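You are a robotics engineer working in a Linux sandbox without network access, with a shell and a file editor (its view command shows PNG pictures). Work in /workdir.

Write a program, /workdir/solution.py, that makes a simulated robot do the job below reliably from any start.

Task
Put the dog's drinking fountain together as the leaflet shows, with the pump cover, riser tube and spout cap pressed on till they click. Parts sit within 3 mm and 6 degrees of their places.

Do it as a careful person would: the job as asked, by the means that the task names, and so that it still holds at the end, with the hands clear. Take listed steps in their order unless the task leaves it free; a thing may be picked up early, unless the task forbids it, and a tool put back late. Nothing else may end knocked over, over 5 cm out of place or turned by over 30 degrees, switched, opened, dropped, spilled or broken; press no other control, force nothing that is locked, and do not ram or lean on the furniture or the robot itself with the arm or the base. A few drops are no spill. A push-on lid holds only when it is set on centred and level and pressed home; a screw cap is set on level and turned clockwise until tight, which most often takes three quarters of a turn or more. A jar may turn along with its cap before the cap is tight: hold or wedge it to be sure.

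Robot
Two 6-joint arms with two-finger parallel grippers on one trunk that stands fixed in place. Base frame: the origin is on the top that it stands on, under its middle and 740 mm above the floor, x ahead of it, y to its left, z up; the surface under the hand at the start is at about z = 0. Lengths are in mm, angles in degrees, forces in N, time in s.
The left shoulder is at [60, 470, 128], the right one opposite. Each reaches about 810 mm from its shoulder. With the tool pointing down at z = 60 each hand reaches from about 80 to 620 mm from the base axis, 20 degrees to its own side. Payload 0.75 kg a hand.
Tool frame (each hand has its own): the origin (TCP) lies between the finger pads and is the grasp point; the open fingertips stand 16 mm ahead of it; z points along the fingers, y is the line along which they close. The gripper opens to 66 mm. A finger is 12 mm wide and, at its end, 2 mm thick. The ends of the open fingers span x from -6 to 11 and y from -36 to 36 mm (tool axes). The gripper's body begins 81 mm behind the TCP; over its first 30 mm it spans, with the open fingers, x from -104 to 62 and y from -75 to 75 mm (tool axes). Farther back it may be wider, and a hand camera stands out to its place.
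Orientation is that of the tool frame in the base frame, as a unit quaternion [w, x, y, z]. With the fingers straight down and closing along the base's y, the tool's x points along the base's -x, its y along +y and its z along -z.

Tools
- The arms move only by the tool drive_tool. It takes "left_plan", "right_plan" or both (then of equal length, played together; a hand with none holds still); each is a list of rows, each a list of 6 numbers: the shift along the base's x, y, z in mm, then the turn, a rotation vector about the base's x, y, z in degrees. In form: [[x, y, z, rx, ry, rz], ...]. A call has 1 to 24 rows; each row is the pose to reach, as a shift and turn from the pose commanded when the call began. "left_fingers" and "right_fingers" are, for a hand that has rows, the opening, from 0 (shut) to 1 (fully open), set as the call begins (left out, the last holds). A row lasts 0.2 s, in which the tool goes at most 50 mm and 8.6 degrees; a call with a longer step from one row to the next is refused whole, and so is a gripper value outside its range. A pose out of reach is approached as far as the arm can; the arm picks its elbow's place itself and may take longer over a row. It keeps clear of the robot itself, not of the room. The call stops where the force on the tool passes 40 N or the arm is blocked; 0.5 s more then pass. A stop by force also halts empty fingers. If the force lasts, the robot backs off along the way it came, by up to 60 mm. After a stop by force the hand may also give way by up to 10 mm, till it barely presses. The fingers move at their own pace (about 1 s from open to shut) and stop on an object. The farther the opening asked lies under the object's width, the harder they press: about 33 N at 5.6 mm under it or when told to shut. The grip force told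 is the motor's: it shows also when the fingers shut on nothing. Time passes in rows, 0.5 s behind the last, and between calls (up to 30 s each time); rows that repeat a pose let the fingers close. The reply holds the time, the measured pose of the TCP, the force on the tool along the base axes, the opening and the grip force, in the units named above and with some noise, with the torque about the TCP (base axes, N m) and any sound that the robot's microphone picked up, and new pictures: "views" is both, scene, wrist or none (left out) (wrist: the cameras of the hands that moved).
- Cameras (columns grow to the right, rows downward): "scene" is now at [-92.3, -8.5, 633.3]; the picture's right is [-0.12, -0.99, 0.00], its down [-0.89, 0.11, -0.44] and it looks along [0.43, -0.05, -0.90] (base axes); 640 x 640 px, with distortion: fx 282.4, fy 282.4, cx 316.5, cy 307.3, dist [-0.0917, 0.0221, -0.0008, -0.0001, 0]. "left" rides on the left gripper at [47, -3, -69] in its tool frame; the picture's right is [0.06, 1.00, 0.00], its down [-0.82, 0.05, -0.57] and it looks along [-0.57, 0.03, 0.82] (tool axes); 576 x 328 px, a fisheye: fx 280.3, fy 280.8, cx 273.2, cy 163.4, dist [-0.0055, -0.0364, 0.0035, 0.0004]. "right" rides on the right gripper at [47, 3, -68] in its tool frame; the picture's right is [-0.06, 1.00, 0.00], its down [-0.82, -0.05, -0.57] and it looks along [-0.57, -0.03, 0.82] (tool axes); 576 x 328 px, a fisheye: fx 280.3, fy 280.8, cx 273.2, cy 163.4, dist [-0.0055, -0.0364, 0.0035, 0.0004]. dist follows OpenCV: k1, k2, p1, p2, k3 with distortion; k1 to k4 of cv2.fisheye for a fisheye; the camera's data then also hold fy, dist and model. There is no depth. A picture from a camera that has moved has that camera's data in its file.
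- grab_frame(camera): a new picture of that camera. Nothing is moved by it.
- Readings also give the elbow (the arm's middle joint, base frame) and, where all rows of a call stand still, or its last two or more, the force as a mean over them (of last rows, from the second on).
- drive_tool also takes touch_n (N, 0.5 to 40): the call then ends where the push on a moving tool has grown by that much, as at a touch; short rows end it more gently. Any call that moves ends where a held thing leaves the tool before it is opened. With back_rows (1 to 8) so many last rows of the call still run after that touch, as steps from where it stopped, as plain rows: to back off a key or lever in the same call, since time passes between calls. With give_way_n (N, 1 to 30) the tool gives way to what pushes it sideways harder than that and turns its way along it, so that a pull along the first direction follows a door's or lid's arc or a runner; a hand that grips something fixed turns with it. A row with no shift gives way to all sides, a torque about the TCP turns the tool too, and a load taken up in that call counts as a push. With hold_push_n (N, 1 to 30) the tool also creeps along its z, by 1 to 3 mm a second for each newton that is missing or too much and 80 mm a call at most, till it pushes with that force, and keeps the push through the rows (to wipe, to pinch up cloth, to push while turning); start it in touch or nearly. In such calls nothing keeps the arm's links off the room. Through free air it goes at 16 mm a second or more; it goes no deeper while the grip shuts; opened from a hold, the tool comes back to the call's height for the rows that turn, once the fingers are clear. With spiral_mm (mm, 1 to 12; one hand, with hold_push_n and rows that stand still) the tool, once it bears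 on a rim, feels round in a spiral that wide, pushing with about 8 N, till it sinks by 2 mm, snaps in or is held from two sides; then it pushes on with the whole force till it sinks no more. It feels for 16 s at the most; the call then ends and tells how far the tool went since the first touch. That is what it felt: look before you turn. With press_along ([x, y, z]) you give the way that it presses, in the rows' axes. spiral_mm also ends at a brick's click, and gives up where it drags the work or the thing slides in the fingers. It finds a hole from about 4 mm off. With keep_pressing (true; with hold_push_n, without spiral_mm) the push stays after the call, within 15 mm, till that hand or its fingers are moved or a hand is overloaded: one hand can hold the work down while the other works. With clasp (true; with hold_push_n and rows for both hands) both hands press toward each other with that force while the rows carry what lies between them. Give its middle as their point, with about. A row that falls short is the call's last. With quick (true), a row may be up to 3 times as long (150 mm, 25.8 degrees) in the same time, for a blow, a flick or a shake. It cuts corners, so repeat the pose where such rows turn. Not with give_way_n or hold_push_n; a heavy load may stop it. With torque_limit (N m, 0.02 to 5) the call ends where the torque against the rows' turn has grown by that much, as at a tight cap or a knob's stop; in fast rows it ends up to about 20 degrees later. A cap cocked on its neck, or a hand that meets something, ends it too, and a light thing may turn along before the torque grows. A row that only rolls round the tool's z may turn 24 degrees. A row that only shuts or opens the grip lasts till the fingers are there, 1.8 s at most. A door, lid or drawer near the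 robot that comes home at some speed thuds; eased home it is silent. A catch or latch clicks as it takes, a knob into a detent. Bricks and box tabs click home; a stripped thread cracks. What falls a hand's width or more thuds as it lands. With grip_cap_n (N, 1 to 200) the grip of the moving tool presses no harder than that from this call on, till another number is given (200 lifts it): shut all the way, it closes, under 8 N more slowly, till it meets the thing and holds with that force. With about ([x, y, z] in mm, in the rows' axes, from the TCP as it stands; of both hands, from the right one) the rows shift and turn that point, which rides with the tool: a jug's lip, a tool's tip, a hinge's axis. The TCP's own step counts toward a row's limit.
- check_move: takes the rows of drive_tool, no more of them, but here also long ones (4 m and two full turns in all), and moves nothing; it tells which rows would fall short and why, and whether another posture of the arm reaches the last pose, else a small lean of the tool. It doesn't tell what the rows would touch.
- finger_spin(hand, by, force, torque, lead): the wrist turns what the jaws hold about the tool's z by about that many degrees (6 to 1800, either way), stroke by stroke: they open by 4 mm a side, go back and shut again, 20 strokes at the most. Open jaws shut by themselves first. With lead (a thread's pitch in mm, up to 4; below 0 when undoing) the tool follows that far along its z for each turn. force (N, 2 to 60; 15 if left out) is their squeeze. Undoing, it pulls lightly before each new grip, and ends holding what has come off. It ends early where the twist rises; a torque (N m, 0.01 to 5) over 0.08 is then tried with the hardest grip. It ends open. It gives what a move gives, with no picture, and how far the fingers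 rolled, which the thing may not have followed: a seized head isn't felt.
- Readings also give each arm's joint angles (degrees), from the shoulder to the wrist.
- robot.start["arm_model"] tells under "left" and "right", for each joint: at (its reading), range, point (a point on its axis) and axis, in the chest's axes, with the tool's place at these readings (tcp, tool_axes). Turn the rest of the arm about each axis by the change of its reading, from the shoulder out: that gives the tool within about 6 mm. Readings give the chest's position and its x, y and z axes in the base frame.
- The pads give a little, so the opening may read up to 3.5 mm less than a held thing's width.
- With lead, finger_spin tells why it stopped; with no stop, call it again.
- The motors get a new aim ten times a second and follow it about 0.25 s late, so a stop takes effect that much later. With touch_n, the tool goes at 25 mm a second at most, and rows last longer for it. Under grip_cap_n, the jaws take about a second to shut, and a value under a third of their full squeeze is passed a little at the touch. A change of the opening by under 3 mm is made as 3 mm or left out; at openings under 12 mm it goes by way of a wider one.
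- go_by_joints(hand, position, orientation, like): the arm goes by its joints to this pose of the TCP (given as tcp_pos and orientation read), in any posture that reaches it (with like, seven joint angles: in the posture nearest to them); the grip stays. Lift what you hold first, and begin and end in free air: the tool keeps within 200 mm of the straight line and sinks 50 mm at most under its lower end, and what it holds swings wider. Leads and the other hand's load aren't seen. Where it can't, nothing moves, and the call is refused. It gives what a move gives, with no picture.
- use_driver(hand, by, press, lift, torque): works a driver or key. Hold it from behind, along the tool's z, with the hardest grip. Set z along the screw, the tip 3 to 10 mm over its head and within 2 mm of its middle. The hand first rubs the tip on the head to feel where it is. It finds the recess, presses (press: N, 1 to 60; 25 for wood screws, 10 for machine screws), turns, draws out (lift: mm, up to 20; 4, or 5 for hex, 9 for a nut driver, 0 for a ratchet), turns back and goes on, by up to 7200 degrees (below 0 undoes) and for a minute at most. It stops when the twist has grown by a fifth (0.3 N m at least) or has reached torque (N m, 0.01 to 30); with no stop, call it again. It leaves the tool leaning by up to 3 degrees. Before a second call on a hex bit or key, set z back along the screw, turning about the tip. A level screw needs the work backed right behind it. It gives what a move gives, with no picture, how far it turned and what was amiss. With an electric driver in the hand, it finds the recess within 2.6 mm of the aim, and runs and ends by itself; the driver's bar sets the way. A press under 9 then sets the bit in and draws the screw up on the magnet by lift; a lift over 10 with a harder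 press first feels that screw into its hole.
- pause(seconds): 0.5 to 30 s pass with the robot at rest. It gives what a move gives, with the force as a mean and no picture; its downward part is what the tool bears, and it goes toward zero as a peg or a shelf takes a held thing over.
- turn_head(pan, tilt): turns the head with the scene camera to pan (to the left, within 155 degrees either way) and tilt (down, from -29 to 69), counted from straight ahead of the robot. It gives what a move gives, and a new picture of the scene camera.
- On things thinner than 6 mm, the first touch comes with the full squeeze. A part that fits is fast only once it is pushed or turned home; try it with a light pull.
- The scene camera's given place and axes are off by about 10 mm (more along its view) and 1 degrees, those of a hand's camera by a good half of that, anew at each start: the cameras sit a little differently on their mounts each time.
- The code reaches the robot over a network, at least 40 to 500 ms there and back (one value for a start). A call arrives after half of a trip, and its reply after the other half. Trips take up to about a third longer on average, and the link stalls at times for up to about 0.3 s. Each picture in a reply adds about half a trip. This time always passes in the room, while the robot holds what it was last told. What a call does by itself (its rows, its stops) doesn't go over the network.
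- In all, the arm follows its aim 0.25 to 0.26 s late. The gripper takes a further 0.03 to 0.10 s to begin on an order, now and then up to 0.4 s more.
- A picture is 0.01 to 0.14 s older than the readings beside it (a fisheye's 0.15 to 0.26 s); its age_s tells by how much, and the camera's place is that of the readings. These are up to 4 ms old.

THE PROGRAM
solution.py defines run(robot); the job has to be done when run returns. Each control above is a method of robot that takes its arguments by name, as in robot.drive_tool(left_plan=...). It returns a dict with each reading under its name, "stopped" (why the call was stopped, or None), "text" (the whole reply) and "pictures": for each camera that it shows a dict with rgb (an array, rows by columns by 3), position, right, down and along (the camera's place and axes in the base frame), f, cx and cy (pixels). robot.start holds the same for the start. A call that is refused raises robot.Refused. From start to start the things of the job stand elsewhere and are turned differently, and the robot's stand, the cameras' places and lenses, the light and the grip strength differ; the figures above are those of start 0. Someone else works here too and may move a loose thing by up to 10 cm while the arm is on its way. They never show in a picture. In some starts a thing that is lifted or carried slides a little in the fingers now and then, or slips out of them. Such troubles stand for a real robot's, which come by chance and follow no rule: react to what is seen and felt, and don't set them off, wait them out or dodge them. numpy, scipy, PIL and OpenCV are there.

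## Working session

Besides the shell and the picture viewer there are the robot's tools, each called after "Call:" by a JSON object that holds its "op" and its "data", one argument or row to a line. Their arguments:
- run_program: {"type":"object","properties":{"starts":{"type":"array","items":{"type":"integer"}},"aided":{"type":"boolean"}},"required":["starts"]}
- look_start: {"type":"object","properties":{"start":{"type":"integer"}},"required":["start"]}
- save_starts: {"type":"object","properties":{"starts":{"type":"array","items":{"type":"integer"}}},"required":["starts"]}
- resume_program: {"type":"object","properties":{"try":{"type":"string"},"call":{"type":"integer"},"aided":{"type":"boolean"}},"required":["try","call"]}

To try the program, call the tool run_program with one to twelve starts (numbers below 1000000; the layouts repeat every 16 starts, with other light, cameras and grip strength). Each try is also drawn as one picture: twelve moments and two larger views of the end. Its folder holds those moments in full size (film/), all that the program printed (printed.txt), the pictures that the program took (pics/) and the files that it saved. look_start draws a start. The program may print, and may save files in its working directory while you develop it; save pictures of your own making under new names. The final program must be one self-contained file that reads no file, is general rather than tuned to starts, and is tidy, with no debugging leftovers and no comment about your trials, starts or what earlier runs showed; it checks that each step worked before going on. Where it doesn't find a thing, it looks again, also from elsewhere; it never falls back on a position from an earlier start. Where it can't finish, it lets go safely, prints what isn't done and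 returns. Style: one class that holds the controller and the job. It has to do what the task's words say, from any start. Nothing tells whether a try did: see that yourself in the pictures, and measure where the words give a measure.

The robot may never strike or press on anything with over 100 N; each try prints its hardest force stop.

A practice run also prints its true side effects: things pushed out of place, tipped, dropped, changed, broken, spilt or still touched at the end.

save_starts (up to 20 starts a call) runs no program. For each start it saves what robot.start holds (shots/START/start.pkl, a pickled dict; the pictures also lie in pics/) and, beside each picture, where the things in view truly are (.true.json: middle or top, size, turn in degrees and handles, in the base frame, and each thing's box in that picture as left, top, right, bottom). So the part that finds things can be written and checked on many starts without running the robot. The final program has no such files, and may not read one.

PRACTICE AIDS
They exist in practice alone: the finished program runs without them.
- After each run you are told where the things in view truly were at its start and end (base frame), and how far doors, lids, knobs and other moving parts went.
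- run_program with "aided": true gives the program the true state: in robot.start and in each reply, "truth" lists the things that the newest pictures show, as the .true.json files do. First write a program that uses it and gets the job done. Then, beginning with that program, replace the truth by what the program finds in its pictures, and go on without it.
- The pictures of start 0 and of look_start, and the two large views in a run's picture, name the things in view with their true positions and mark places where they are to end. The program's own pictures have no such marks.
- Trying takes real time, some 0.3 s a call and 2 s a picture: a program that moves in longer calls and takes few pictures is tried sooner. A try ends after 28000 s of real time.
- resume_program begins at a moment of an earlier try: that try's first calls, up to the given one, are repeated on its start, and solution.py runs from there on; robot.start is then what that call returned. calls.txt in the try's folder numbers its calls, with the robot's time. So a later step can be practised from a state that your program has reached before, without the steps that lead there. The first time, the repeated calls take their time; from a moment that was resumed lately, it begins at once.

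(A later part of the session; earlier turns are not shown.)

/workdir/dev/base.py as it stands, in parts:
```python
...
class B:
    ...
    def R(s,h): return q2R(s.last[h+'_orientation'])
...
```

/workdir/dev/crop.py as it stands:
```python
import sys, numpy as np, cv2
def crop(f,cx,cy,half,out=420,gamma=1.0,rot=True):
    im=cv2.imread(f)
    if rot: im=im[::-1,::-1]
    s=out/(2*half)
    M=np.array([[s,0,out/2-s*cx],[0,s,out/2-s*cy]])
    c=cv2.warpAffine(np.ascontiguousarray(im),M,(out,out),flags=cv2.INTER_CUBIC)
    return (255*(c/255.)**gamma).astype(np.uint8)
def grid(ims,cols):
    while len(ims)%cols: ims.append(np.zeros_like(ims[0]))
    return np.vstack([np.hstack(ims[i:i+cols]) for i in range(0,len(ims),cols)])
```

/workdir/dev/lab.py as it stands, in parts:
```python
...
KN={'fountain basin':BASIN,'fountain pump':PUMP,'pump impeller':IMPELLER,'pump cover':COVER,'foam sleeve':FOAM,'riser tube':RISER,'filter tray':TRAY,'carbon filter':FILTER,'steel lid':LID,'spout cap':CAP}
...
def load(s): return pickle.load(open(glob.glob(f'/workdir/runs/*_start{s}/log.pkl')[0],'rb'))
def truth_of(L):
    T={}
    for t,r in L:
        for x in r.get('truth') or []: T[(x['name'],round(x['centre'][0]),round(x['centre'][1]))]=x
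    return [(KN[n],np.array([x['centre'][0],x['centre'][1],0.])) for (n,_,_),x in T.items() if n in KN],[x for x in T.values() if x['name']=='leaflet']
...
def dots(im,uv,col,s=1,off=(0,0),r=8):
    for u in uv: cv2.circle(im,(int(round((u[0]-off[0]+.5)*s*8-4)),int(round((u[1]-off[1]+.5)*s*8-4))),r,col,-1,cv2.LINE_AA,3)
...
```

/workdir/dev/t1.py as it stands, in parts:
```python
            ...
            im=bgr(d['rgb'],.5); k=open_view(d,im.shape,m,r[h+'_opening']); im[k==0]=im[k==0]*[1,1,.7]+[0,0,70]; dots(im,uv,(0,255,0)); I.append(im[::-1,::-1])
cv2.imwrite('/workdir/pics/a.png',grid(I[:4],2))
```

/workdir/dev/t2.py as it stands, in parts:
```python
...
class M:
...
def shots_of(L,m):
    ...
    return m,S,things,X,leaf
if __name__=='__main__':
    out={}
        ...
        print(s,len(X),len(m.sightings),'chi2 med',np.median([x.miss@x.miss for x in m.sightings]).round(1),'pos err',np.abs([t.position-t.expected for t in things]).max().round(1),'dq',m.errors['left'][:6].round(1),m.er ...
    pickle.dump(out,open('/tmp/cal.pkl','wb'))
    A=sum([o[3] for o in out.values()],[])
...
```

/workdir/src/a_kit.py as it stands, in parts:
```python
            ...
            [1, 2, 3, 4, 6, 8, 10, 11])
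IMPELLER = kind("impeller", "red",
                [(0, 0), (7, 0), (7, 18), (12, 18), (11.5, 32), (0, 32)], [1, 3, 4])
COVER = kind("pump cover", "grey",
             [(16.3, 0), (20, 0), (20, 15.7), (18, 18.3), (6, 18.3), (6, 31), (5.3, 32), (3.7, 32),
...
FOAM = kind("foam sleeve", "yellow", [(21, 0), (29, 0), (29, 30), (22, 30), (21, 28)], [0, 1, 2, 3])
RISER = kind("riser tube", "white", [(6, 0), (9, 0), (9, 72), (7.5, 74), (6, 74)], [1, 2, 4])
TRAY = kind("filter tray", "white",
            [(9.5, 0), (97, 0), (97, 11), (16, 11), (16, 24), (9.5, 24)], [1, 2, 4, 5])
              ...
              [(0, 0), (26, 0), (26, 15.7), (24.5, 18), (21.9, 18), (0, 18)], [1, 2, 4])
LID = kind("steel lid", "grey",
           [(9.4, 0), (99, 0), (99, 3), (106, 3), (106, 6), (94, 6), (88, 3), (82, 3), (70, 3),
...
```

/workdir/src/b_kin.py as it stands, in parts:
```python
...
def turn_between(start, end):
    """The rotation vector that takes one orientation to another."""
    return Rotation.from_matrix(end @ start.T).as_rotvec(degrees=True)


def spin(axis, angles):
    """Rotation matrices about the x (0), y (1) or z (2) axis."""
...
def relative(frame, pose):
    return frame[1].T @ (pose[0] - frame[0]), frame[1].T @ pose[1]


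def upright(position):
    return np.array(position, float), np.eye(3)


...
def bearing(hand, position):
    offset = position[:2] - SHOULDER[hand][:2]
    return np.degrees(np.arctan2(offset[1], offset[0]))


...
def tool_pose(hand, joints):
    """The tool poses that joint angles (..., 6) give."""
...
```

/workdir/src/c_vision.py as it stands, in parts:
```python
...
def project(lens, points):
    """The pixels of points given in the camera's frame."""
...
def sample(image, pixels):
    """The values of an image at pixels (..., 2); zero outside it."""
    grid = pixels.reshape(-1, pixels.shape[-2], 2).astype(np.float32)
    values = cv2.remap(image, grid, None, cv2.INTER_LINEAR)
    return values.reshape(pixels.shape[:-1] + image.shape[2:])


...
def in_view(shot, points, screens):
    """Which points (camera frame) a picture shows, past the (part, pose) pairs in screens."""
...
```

```bash
cd /workdir/dev; cat > t3.py <<'E'
from t2 import *
CAL=pickle.load(open('/tmp/cal.pkl','rb'))
def ready(s):
    L=load(s); m=M(); S=shots_of(L,m); m.errors=CAL[s][0]; K={k.name:k for k in KN.values()}
    return m,S,[SimpleNamespace(part=K[n],position=p) for n,p in CAL[s][2]],truth_of(L)[1]
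if __name__=='__main__':
    D={}; rng=np.random.default_rng(0)
    for s in range(16,32):
        m,S,things,leaf=ready(s); b=[t for t in things if t.part is BASIN][0]
        for sh in S:
            eye=m.eye(sh); rgb=cv2.GaussianBlur(sh.rgb.astype(np.float32),(0,0),1); scr=[(t.part,relative(eye,upright(t.position))) for t in things]
            P=np.c_[rng.uniform(80,520,600),rng.uniform(-330,400,600),np.zeros(600)]; P=P[(P[:,0]<450)|(P[:,1]>200)]; X=(P-eye[0])@eye[1]; X=X[in_view(sh,X,scr)]
            if len(X)<20: continue
            tab=sample(rgb,project(sh.lens,X)); med=np.median(tab,0); D.setdefault('table',[]).append(np.c_[tab,np.tile(med,(len(tab),1))]); D.setdefault('med',[]).append(np.r_[med,med][None])
            for t in things:
                k=t.part; r={'riser tube':7,'impeller':9}.get(k.name,k.radius*.8); z={'impeller':26,'pump cover':10,'filter tray':11,'steel lid':4}.get(k.name,k.height/2)
                a=rng.uniform(0,7,60); q=np.sqrt(rng.uniform(0,1,60))*r; X=(t.position+np.c_[q*np.cos(a),q*np.sin(a),0*a+z]-eye[0])@eye[1]
                X=X[in_view(sh,X,[x for x,u in zip(scr,things) if u is not t])]
                if len(X)>30: v=sample(rgb,project(sh.lens,X)); D.setdefault(k.name,[]).append(np.c_[v,np.tile(med,(len(v),1))])
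    D={k:np.vstack(v) for k,v in D.items()}; pickle.dump(D,open('/tmp/col.pkl','wb'))
    I=[]
    for k,v in D.items():
        u=np.log((v[:,0]+8)/(v[:,1]+8)); w=np.log((v[:,2]+8)/(v[:,1]+8)); l=v[:,:3].max(1)/v[:,3:].max(1)
        print(k,len(v),'u',np.percentile(u,[5,25,50,75,95]),'v',np.percentile(w,[5,25,50,75,95]),'lum',np.percentile(l,[5,25,50,75,95]))
        im=np.full((300,300,3),255,np.uint8); i=rng.permutation(len(v))[:6000]
        cv2.line(im,(150,0),(150,300),(200,200,200)); cv2.line(im,(0,100),(300,100),(200,200,200))
        for x in (-1,-.5,.5,1): cv2.line(im,(int(150+x*100),0),(int(150+x*100),300),(235,235,235)); cv2.line(im,(0,int(100-x*100)),(300,int(100-x*100)),(235,235,235))
        im[np.clip(100-w[i]*100,0,299).astype(int),np.clip(150+u[i]*100,0,299).astype(int)]=np.minimum(v[i,2::-1],170); cv2.putText(im,k,(3,14),0,.5,(0,0,0)); I.append(im)
    cv2.imwrite('/workdir/pics/a.png',grid(I,4))
E
python3 t3.py
```

```text
table 42129 u [0.1  0.15 0.19 0.22 0.26] v [-0.35 -0.31 -0.28 -0.24 -0.19] lum [0.47 0.85 1.   1.12 1.36]
med 240 u [0.13 0.16 0.19 0.22 0.25] v [-0.33 -0.31 -0.28 -0.25 -0.21] lum [1. 1. 1. 1. 1.]
carbon filter 11632 u [-0.53 -0.25 -0.09 -0.05 -0.01] v [-0.55 -0.15  0.03  0.09  0.12] lum [0.3  0.51 0.63 0.78 1.04]
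pump cover 5751 u [-0.12 -0.09 -0.07 -0.04 -0.  ] v [0.01 0.05 0.09 0.12 0.15] lum [0.34 0.69 0.91 1.12 1.5 ]
riser tube 6739 u [-0.06 -0.03 -0.01  0.01  0.03] v [-0.06 -0.02  0.    0.01  0.04] lum [0.8  1.59 2.03 2.36 2.66]
basin 7928 u [-0.68 -0.59 -0.53 -0.44 -0.27] v [0.16 0.27 0.33 0.38 0.45] lum [0.17 0.32 0.54 1.05 1.82]
foam sleeve 5784 u [0.02 0.11 0.14 0.18 0.23] v [-0.92 -0.8  -0.69 -0.52 -0.09] lum [0.03 0.17 0.43 0.94 1.65]
filter tray 8455 u [-0.08 -0.05 -0.03 -0.    0.02] v [-0.05 -0.01  0.02  0.04  0.06] lum [0.82 1.5  1.85 2.06 2.39]
impeller 5384 u [0.44 0.78 0.99 1.16 1.35] v [-0.24 -0.14 -0.08 -0.04  0.04] lum [0.26 0.52 0.75 1.   1.45]
steel lid 3646 u [-0.15 -0.11 -0.08 -0.06 -0.  ] v [-0.06 -0.02  0.01  0.04  0.08] lum [0.5  0.69 0.85 1.05 1.83]
spout cap 5392 u [0.44 0.55 0.62 0.66 0.72] v [-0.96 -0.86 -0.79 -0.69 -0.48] lum [0.79 1.37 1.75 2.03 2.38]
pump 5749 u [-0.11 -0.05 -0.01  0.02  0.08] v [-0.08  0.    0.04  0.08  0.14] lum [0.03 0.12 0.19 0.28 0.46]
```

View /workdir/pics/a.png

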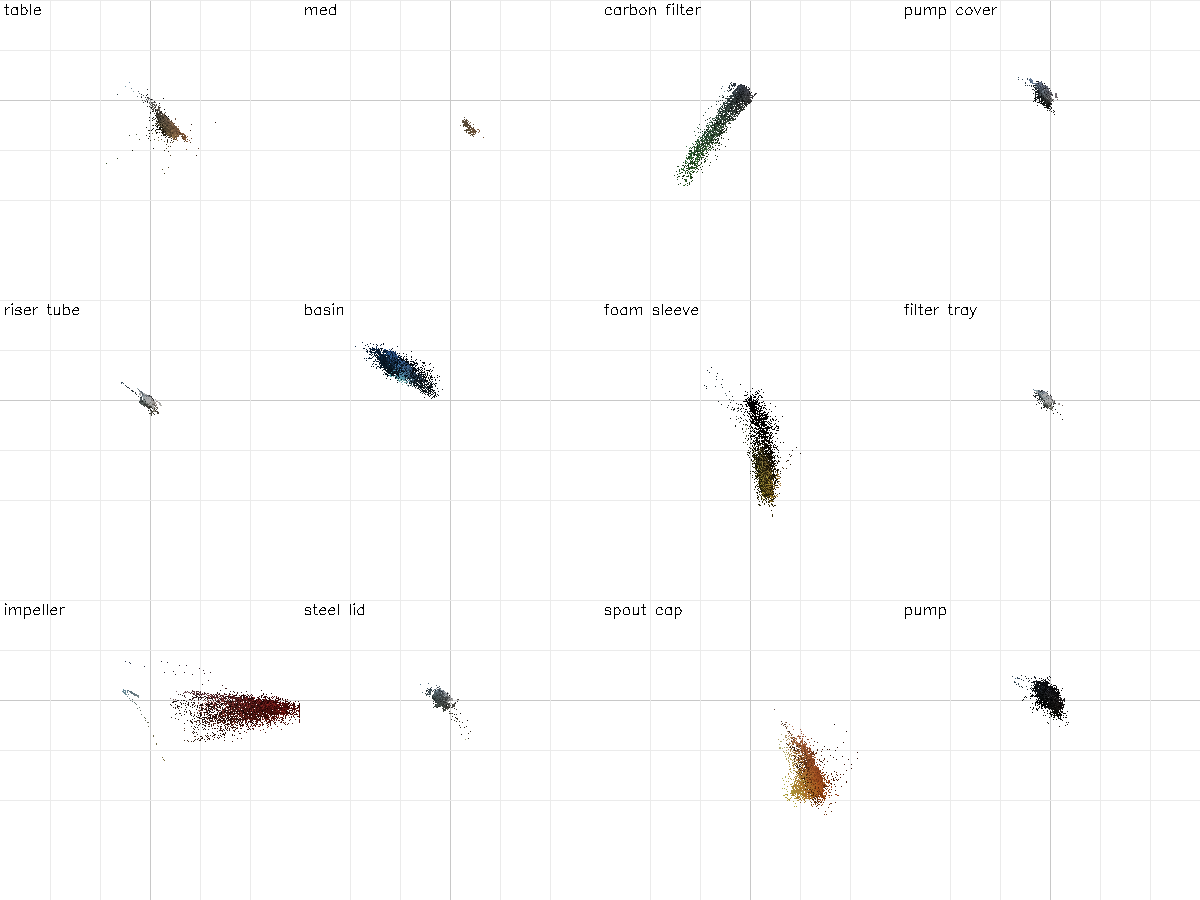

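```bash
cd /workdir/dev; cat > t4.py <<'E'
from t3 import *
I=[]
for s,idx in ((16,(2,3,9,11)),(30,(5,11))):
    m,S,things,leaf=ready(s); l=leaf[0]; R=spin(2,l['yaw']+90); c=np.array([*l['centre'][:2],0])
    for sh in [S[i] for i in idx]:
        eye=m.eye(sh); im=cv2.resize(bgr(sh.rgb,.55),None,fx=1.25,fy=1.25)
        def line(a,b,col,n=40): dots(im,project(sh.lens,(np.linspace(a,b,n)-eye[0])@eye[1]),col,1.25,r=5)
        W=lambda x,y,z:c+R@[x,y,z]
        line(W(-96,-210,0),W(-96,210,0),(0,0,255))
        for y in(-210,210):
            line(W(-96,y,0),W(-96+130,y,265),(0,0,255)); line(W(-96,y,0),W(-96+185,y,265),(0,255,0)); line(W(-96,y,0),W(96,y,0),(255,0,0))
        a=np.linspace(0,6.3,40)
        for cx,cy,r,z in ((0,0,50,0),(0,0,50,50),(0,0,35,100),(0,0,25,200),(60,470,100,0),(60,-470,100,0)):
            dots(im,project(sh.lens,(np.c_[cx+r*np.cos(a),cy+r*np.sin(a),z+0*a]-eye[0])@eye[1]),(0,255,255),1.25,r=5)
        I.append(im[::-1,::-1])
cv2.imwrite('/workdir/pics/a.png',grid(I,2))
E
python3 t4.py
```

```text
(no output)
```

View /workdir/pics/a.png

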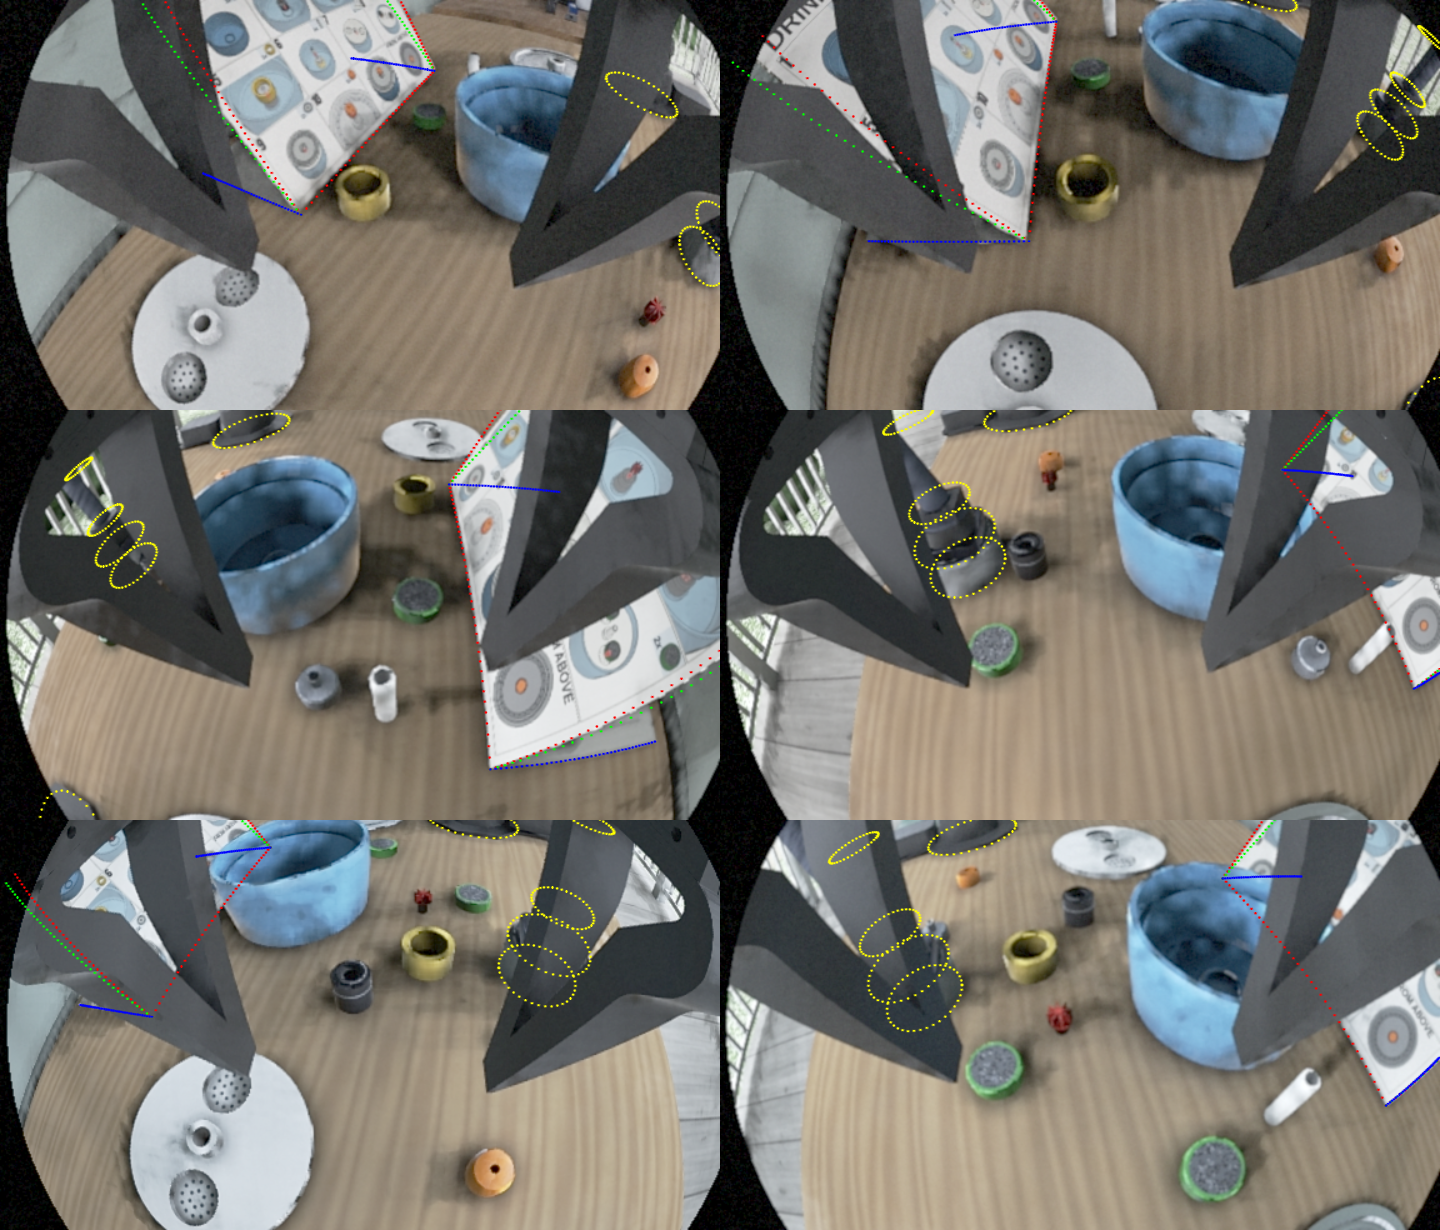

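```bash
cd /workdir/dev; cat e3.py | head -60; cat > t5.py <<'E'
from lab import *
D=pickle.load(open('/workdir/runs/005_start8/data.pkl','rb')); print(type(D),len(D)); print([type(x) for x in D[0]], D[0][0])
E
python3 t5.py; cat an3.py | head -30
```

```text
def run(robot):
    b=B(robot); h='right'
    b.go('left',[300,350,200],DOWN)
    P=np.array([335,-40,170.]); az=azim(h,P); R=ori(az,0)
    u=rz(az)[:,0]; v=rz(az)[:,1]; z=np.array([0,0,1.])
    b.go(h,P,R,hold=2)
    def rec(tag):
        p,Rc=b.cmd[h]; e=Rot.from_matrix(rz(az).T@b.R(h)@R.T@rz(az)).as_rotvec(degrees=True)
        DATA.append((tag,b.last['time_s'],rz(az).T@(p-P),rz(az).T@(b.pos(h)-P),e,rz(az).T@np.array(b.last[h+'_force']),rz(az).T@np.array(b.last[h+'_moment']),ik(h,p,Rc),ik(h,b.pos(h),b.R(h)),b.last[h+'_joint angles']))
    DATA=[]
    for d in (-30*z,0*z,-30*u,0*z,30*v,0*z):
        b.go(h,P+d,R); rec('step')
        for t in (0.5,0.5,1,2,4):
            b.note(robot.pause(seconds=t)); rec('pause')
    for ax,st in ((z,3),(u,1.5),(v,1.5)):
        for k in list(range(-1,-9,-1))+list(range(-7,9))+list(range(7,-1,-1)):
            b.go(h,P+ax*k*st,R); rec('stair')
    pickle.dump(DATA,open('data.pkl','wb'))
<class 'list'> 132
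[<class 'str'>, <class 'float'>, <class 'numpy.ndarray'>, <class 'numpy.ndarray'>, <class 'numpy.ndarray'>, <class 'numpy.ndarray'>, <class 'numpy.ndarray'>, <class 'numpy.ndarray'>, <class 'numpy.ndarray'>, <class 'list'>] step
import sys; sys.path.insert(0,'/workdir/dev')
import fitprof as F
from fitprof import *
exec(open('/workdir/dev/base.py').read().replace('"mylog.txt"','"/dev/null"').replace('class B','class B_')); exec(open('/workdir/dev/kin.py').read())
np.set_printoptions(precision=2)
D={'left':[],'right':[]}
for name in PROF:
    if 'impeller' in name: continue
    V=views(name); E={'fountain basin':[2,3,4,5,6,8,9],'fountain pump':[1,4,7,8,10,11],'steel lid':[4,5,6,7,8,11,12]}.get(name)
    for v in V:
        v[2]=coarse(v[0],v[1],PROF[name],v[2],v[3],E); fit(name,[v],[],E,ws=(8,6,4,3,2,2,2),tiltsig=3)
        S,uv,N,o,g=obs(v[0],v[1],PROF[name],v[2],v[3],2,E); q=((g>0)&(abs(o)<.8)).mean()
        r=v[4]; tr=min([x for x in r['truth'] if x['name']==name],key=lambda x:np.linalg.norm(np.array(x['centre'])-v[0].p))
        if q>.6: D[v[1]].append((name,v[2],v[3][:,2],r,v[0].p,v[0].R,np.array([*tr['centre'][:2],0.])))
D['r9']=[('fountain basin',c,A[:,2],r,p,R,np.array([260,-126,0.])) for c,A,r,p,R in pickle.load(open('/tmp/basinfits.pkl','rb'))]
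for k in D:
    for d in D[k]: d[3].pop('pictures',None)
pickle.dump(D,open('/tmp/D.pkl','wb'))
```

```bash
cd /workdir/dev; cat > t5.py <<'E'
from lab import *
import matplotlib; matplotlib.use('Agg'); import matplotlib.pyplot as plt
D=pickle.load(open('/workdir/runs/005_start8/data.pkl','rb')); az=bearing('right',np.array([335,-40,170.]))
def jac(h,q):
    p,R=tool_pose(h,q); return np.array([np.r_[(tool_pose(h,q+1e-3*e)[0]-p)/1000,np.radians(turn_between(R,tool_pose(h,q+1e-3*e)[1]))]/np.radians(1e-3) for e in np.eye(6)]).T
qc=np.array([d[7] for d in D]); q=np.array([d[8] for d in D]); tau=np.array([jac('right',d[8]).T@np.r_[spin(2,az)@d[5],spin(2,az)@d[6]] for d in D])
f,a=plt.subplots(3,6,figsize=(18,9))
for j in range(6):
    a[0,j].plot(qc[:,j],'.-',ms=2,lw=.5); a[0,j].plot(q[:,j],'.-',ms=2,lw=.5); a[1,j].plot(qc[:,j]-q[:,j],'.-',ms=2,lw=.5); a[2,j].plot(qc[:,j]-q[:,j],tau[:,j],'.'); print(j,np.polyfit(qc[:,j]-q[:,j],tau[:,j],1))
plt.tight_layout(); plt.savefig('/workdir/pics/a.png',dpi=80)
E
python3 t5.py
```

```text
Traceback (most recent call last):
  File "/workdir/dev/t5.py", line 2, in <module>
    import matplotlib; matplotlib.use('Agg'); import matplotlib.pyplot as plt
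    ^^^^^^^^^^^^^^^^^
ModuleNotFoundError: No module named 'matplotlib'
```

View /workdir/pics/a.png

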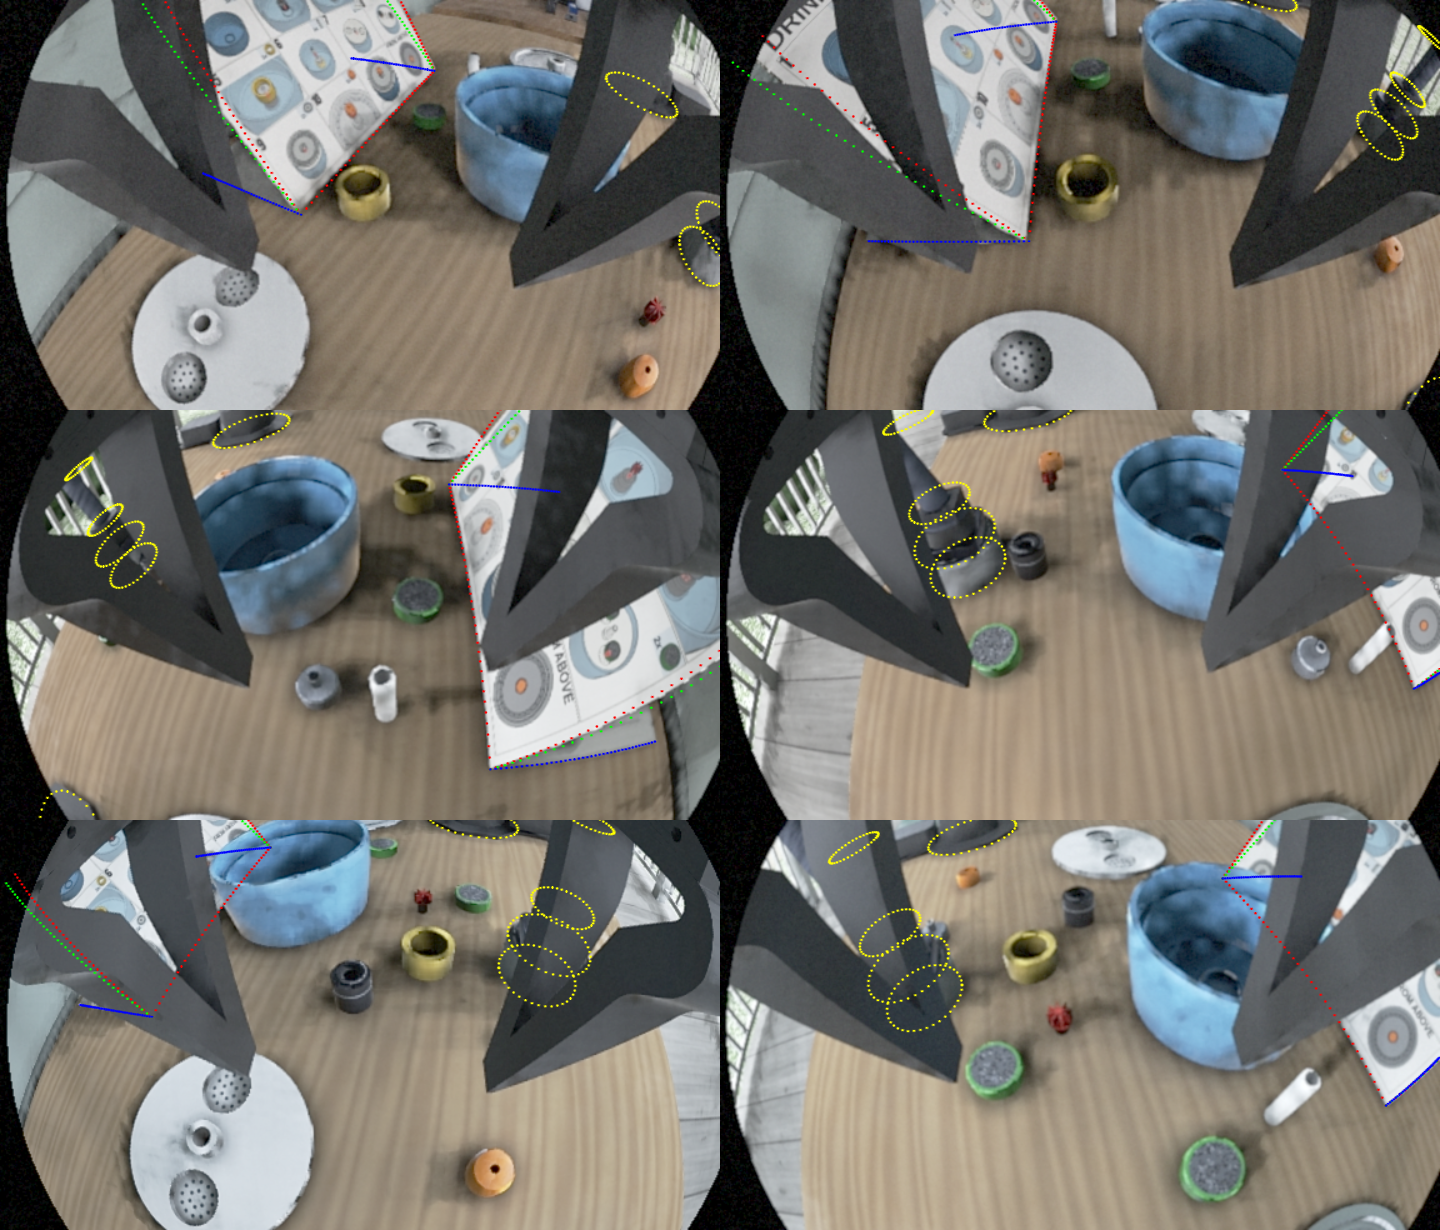

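```bash
cd /workdir/dev; cat >> lab.py <<'E'
def plot(series,title='',size=(260,220),line=True):
    w,h=size; im=np.full((h,w,3),255,np.uint8); X=np.concatenate([s[0] for s in series]); Y=np.concatenate([s[1] for s in series])
    f=lambda x,y:np.c_[8+(np.array(x)-X.min())/(np.ptp(X)+1e-9)*(w-16),h-8-(np.array(y)-Y.min())/(np.ptp(Y)+1e-9)*(h-36)]
    cv2.polylines(im,[f([X.min(),X.max()],[0,0]).clip(-5,999).astype(int)],False,(200,200,200))
    for (x,y),c in zip(series,((200,0,0),(0,0,220),(0,150,0),(0,0,0))):
        if line: cv2.polylines(im,[f(x,y).round().astype(int)],False,c,1,cv2.LINE_AA)
        dots(im,f(x,y),c,r=10)
    cv2.putText(im,f'{title} y {Y.min():.2f}..{Y.max():.2f}',(3,11),0,.38,(0,0,0)); cv2.putText(im,f'x {X.min():.2f}..{X.max():.2f}',(3,24),0,.38,(0,0,0)); cv2.rectangle(im,(0,0),(w-1,h-1),(0,0,0)); return im
def jac(h,q):
    p,R=tool_pose(h,q); return np.array([np.r_[(tool_pose(h,q+1e-3*e)[0]-p)/1000,np.radians(turn_between(R,tool_pose(h,q+1e-3*e)[1]))]/np.radians(1e-3) for e in np.eye(6)]).T
E
cat > t5.py <<'E'
from lab import *
D=pickle.load(open('/workdir/runs/005_start8/data.pkl','rb')); az=bearing('right',np.array([335,-40,170.]))
qc=np.array([d[7] for d in D]); q=np.array([d[8] for d in D]); tau=np.array([jac('right',d[8]).T@np.r_[spin(2,az)@d[5],spin(2,az)@d[6]] for d in D]); n=np.arange(len(q))
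I=[plot([(n,qc[:,j]),(n,q[:,j])],f'q{j}',(300,200)) for j in range(5)]+[plot([(n,qc[:,j]-q[:,j])],'lead',(300,200)) for j in range(5)]+[plot([(qc[:,j]-q[:,j],tau[:,j])],'tau',(300,200),False) for j in range(5)]
for j in range(6): print(j,np.polyfit(qc[:,j]-q[:,j],tau[:,j],1))
cv2.imwrite('/workdir/pics/a.png',grid(I,5))
E
python3 t5.py
```

```text
0 [-0.89  0.3 ]
1 [1.02 0.41]
2 [-4.67 -2.45]
3 [0.16 0.13]
4 [5.64 1.62]
5 [-0.07  0.01]
```

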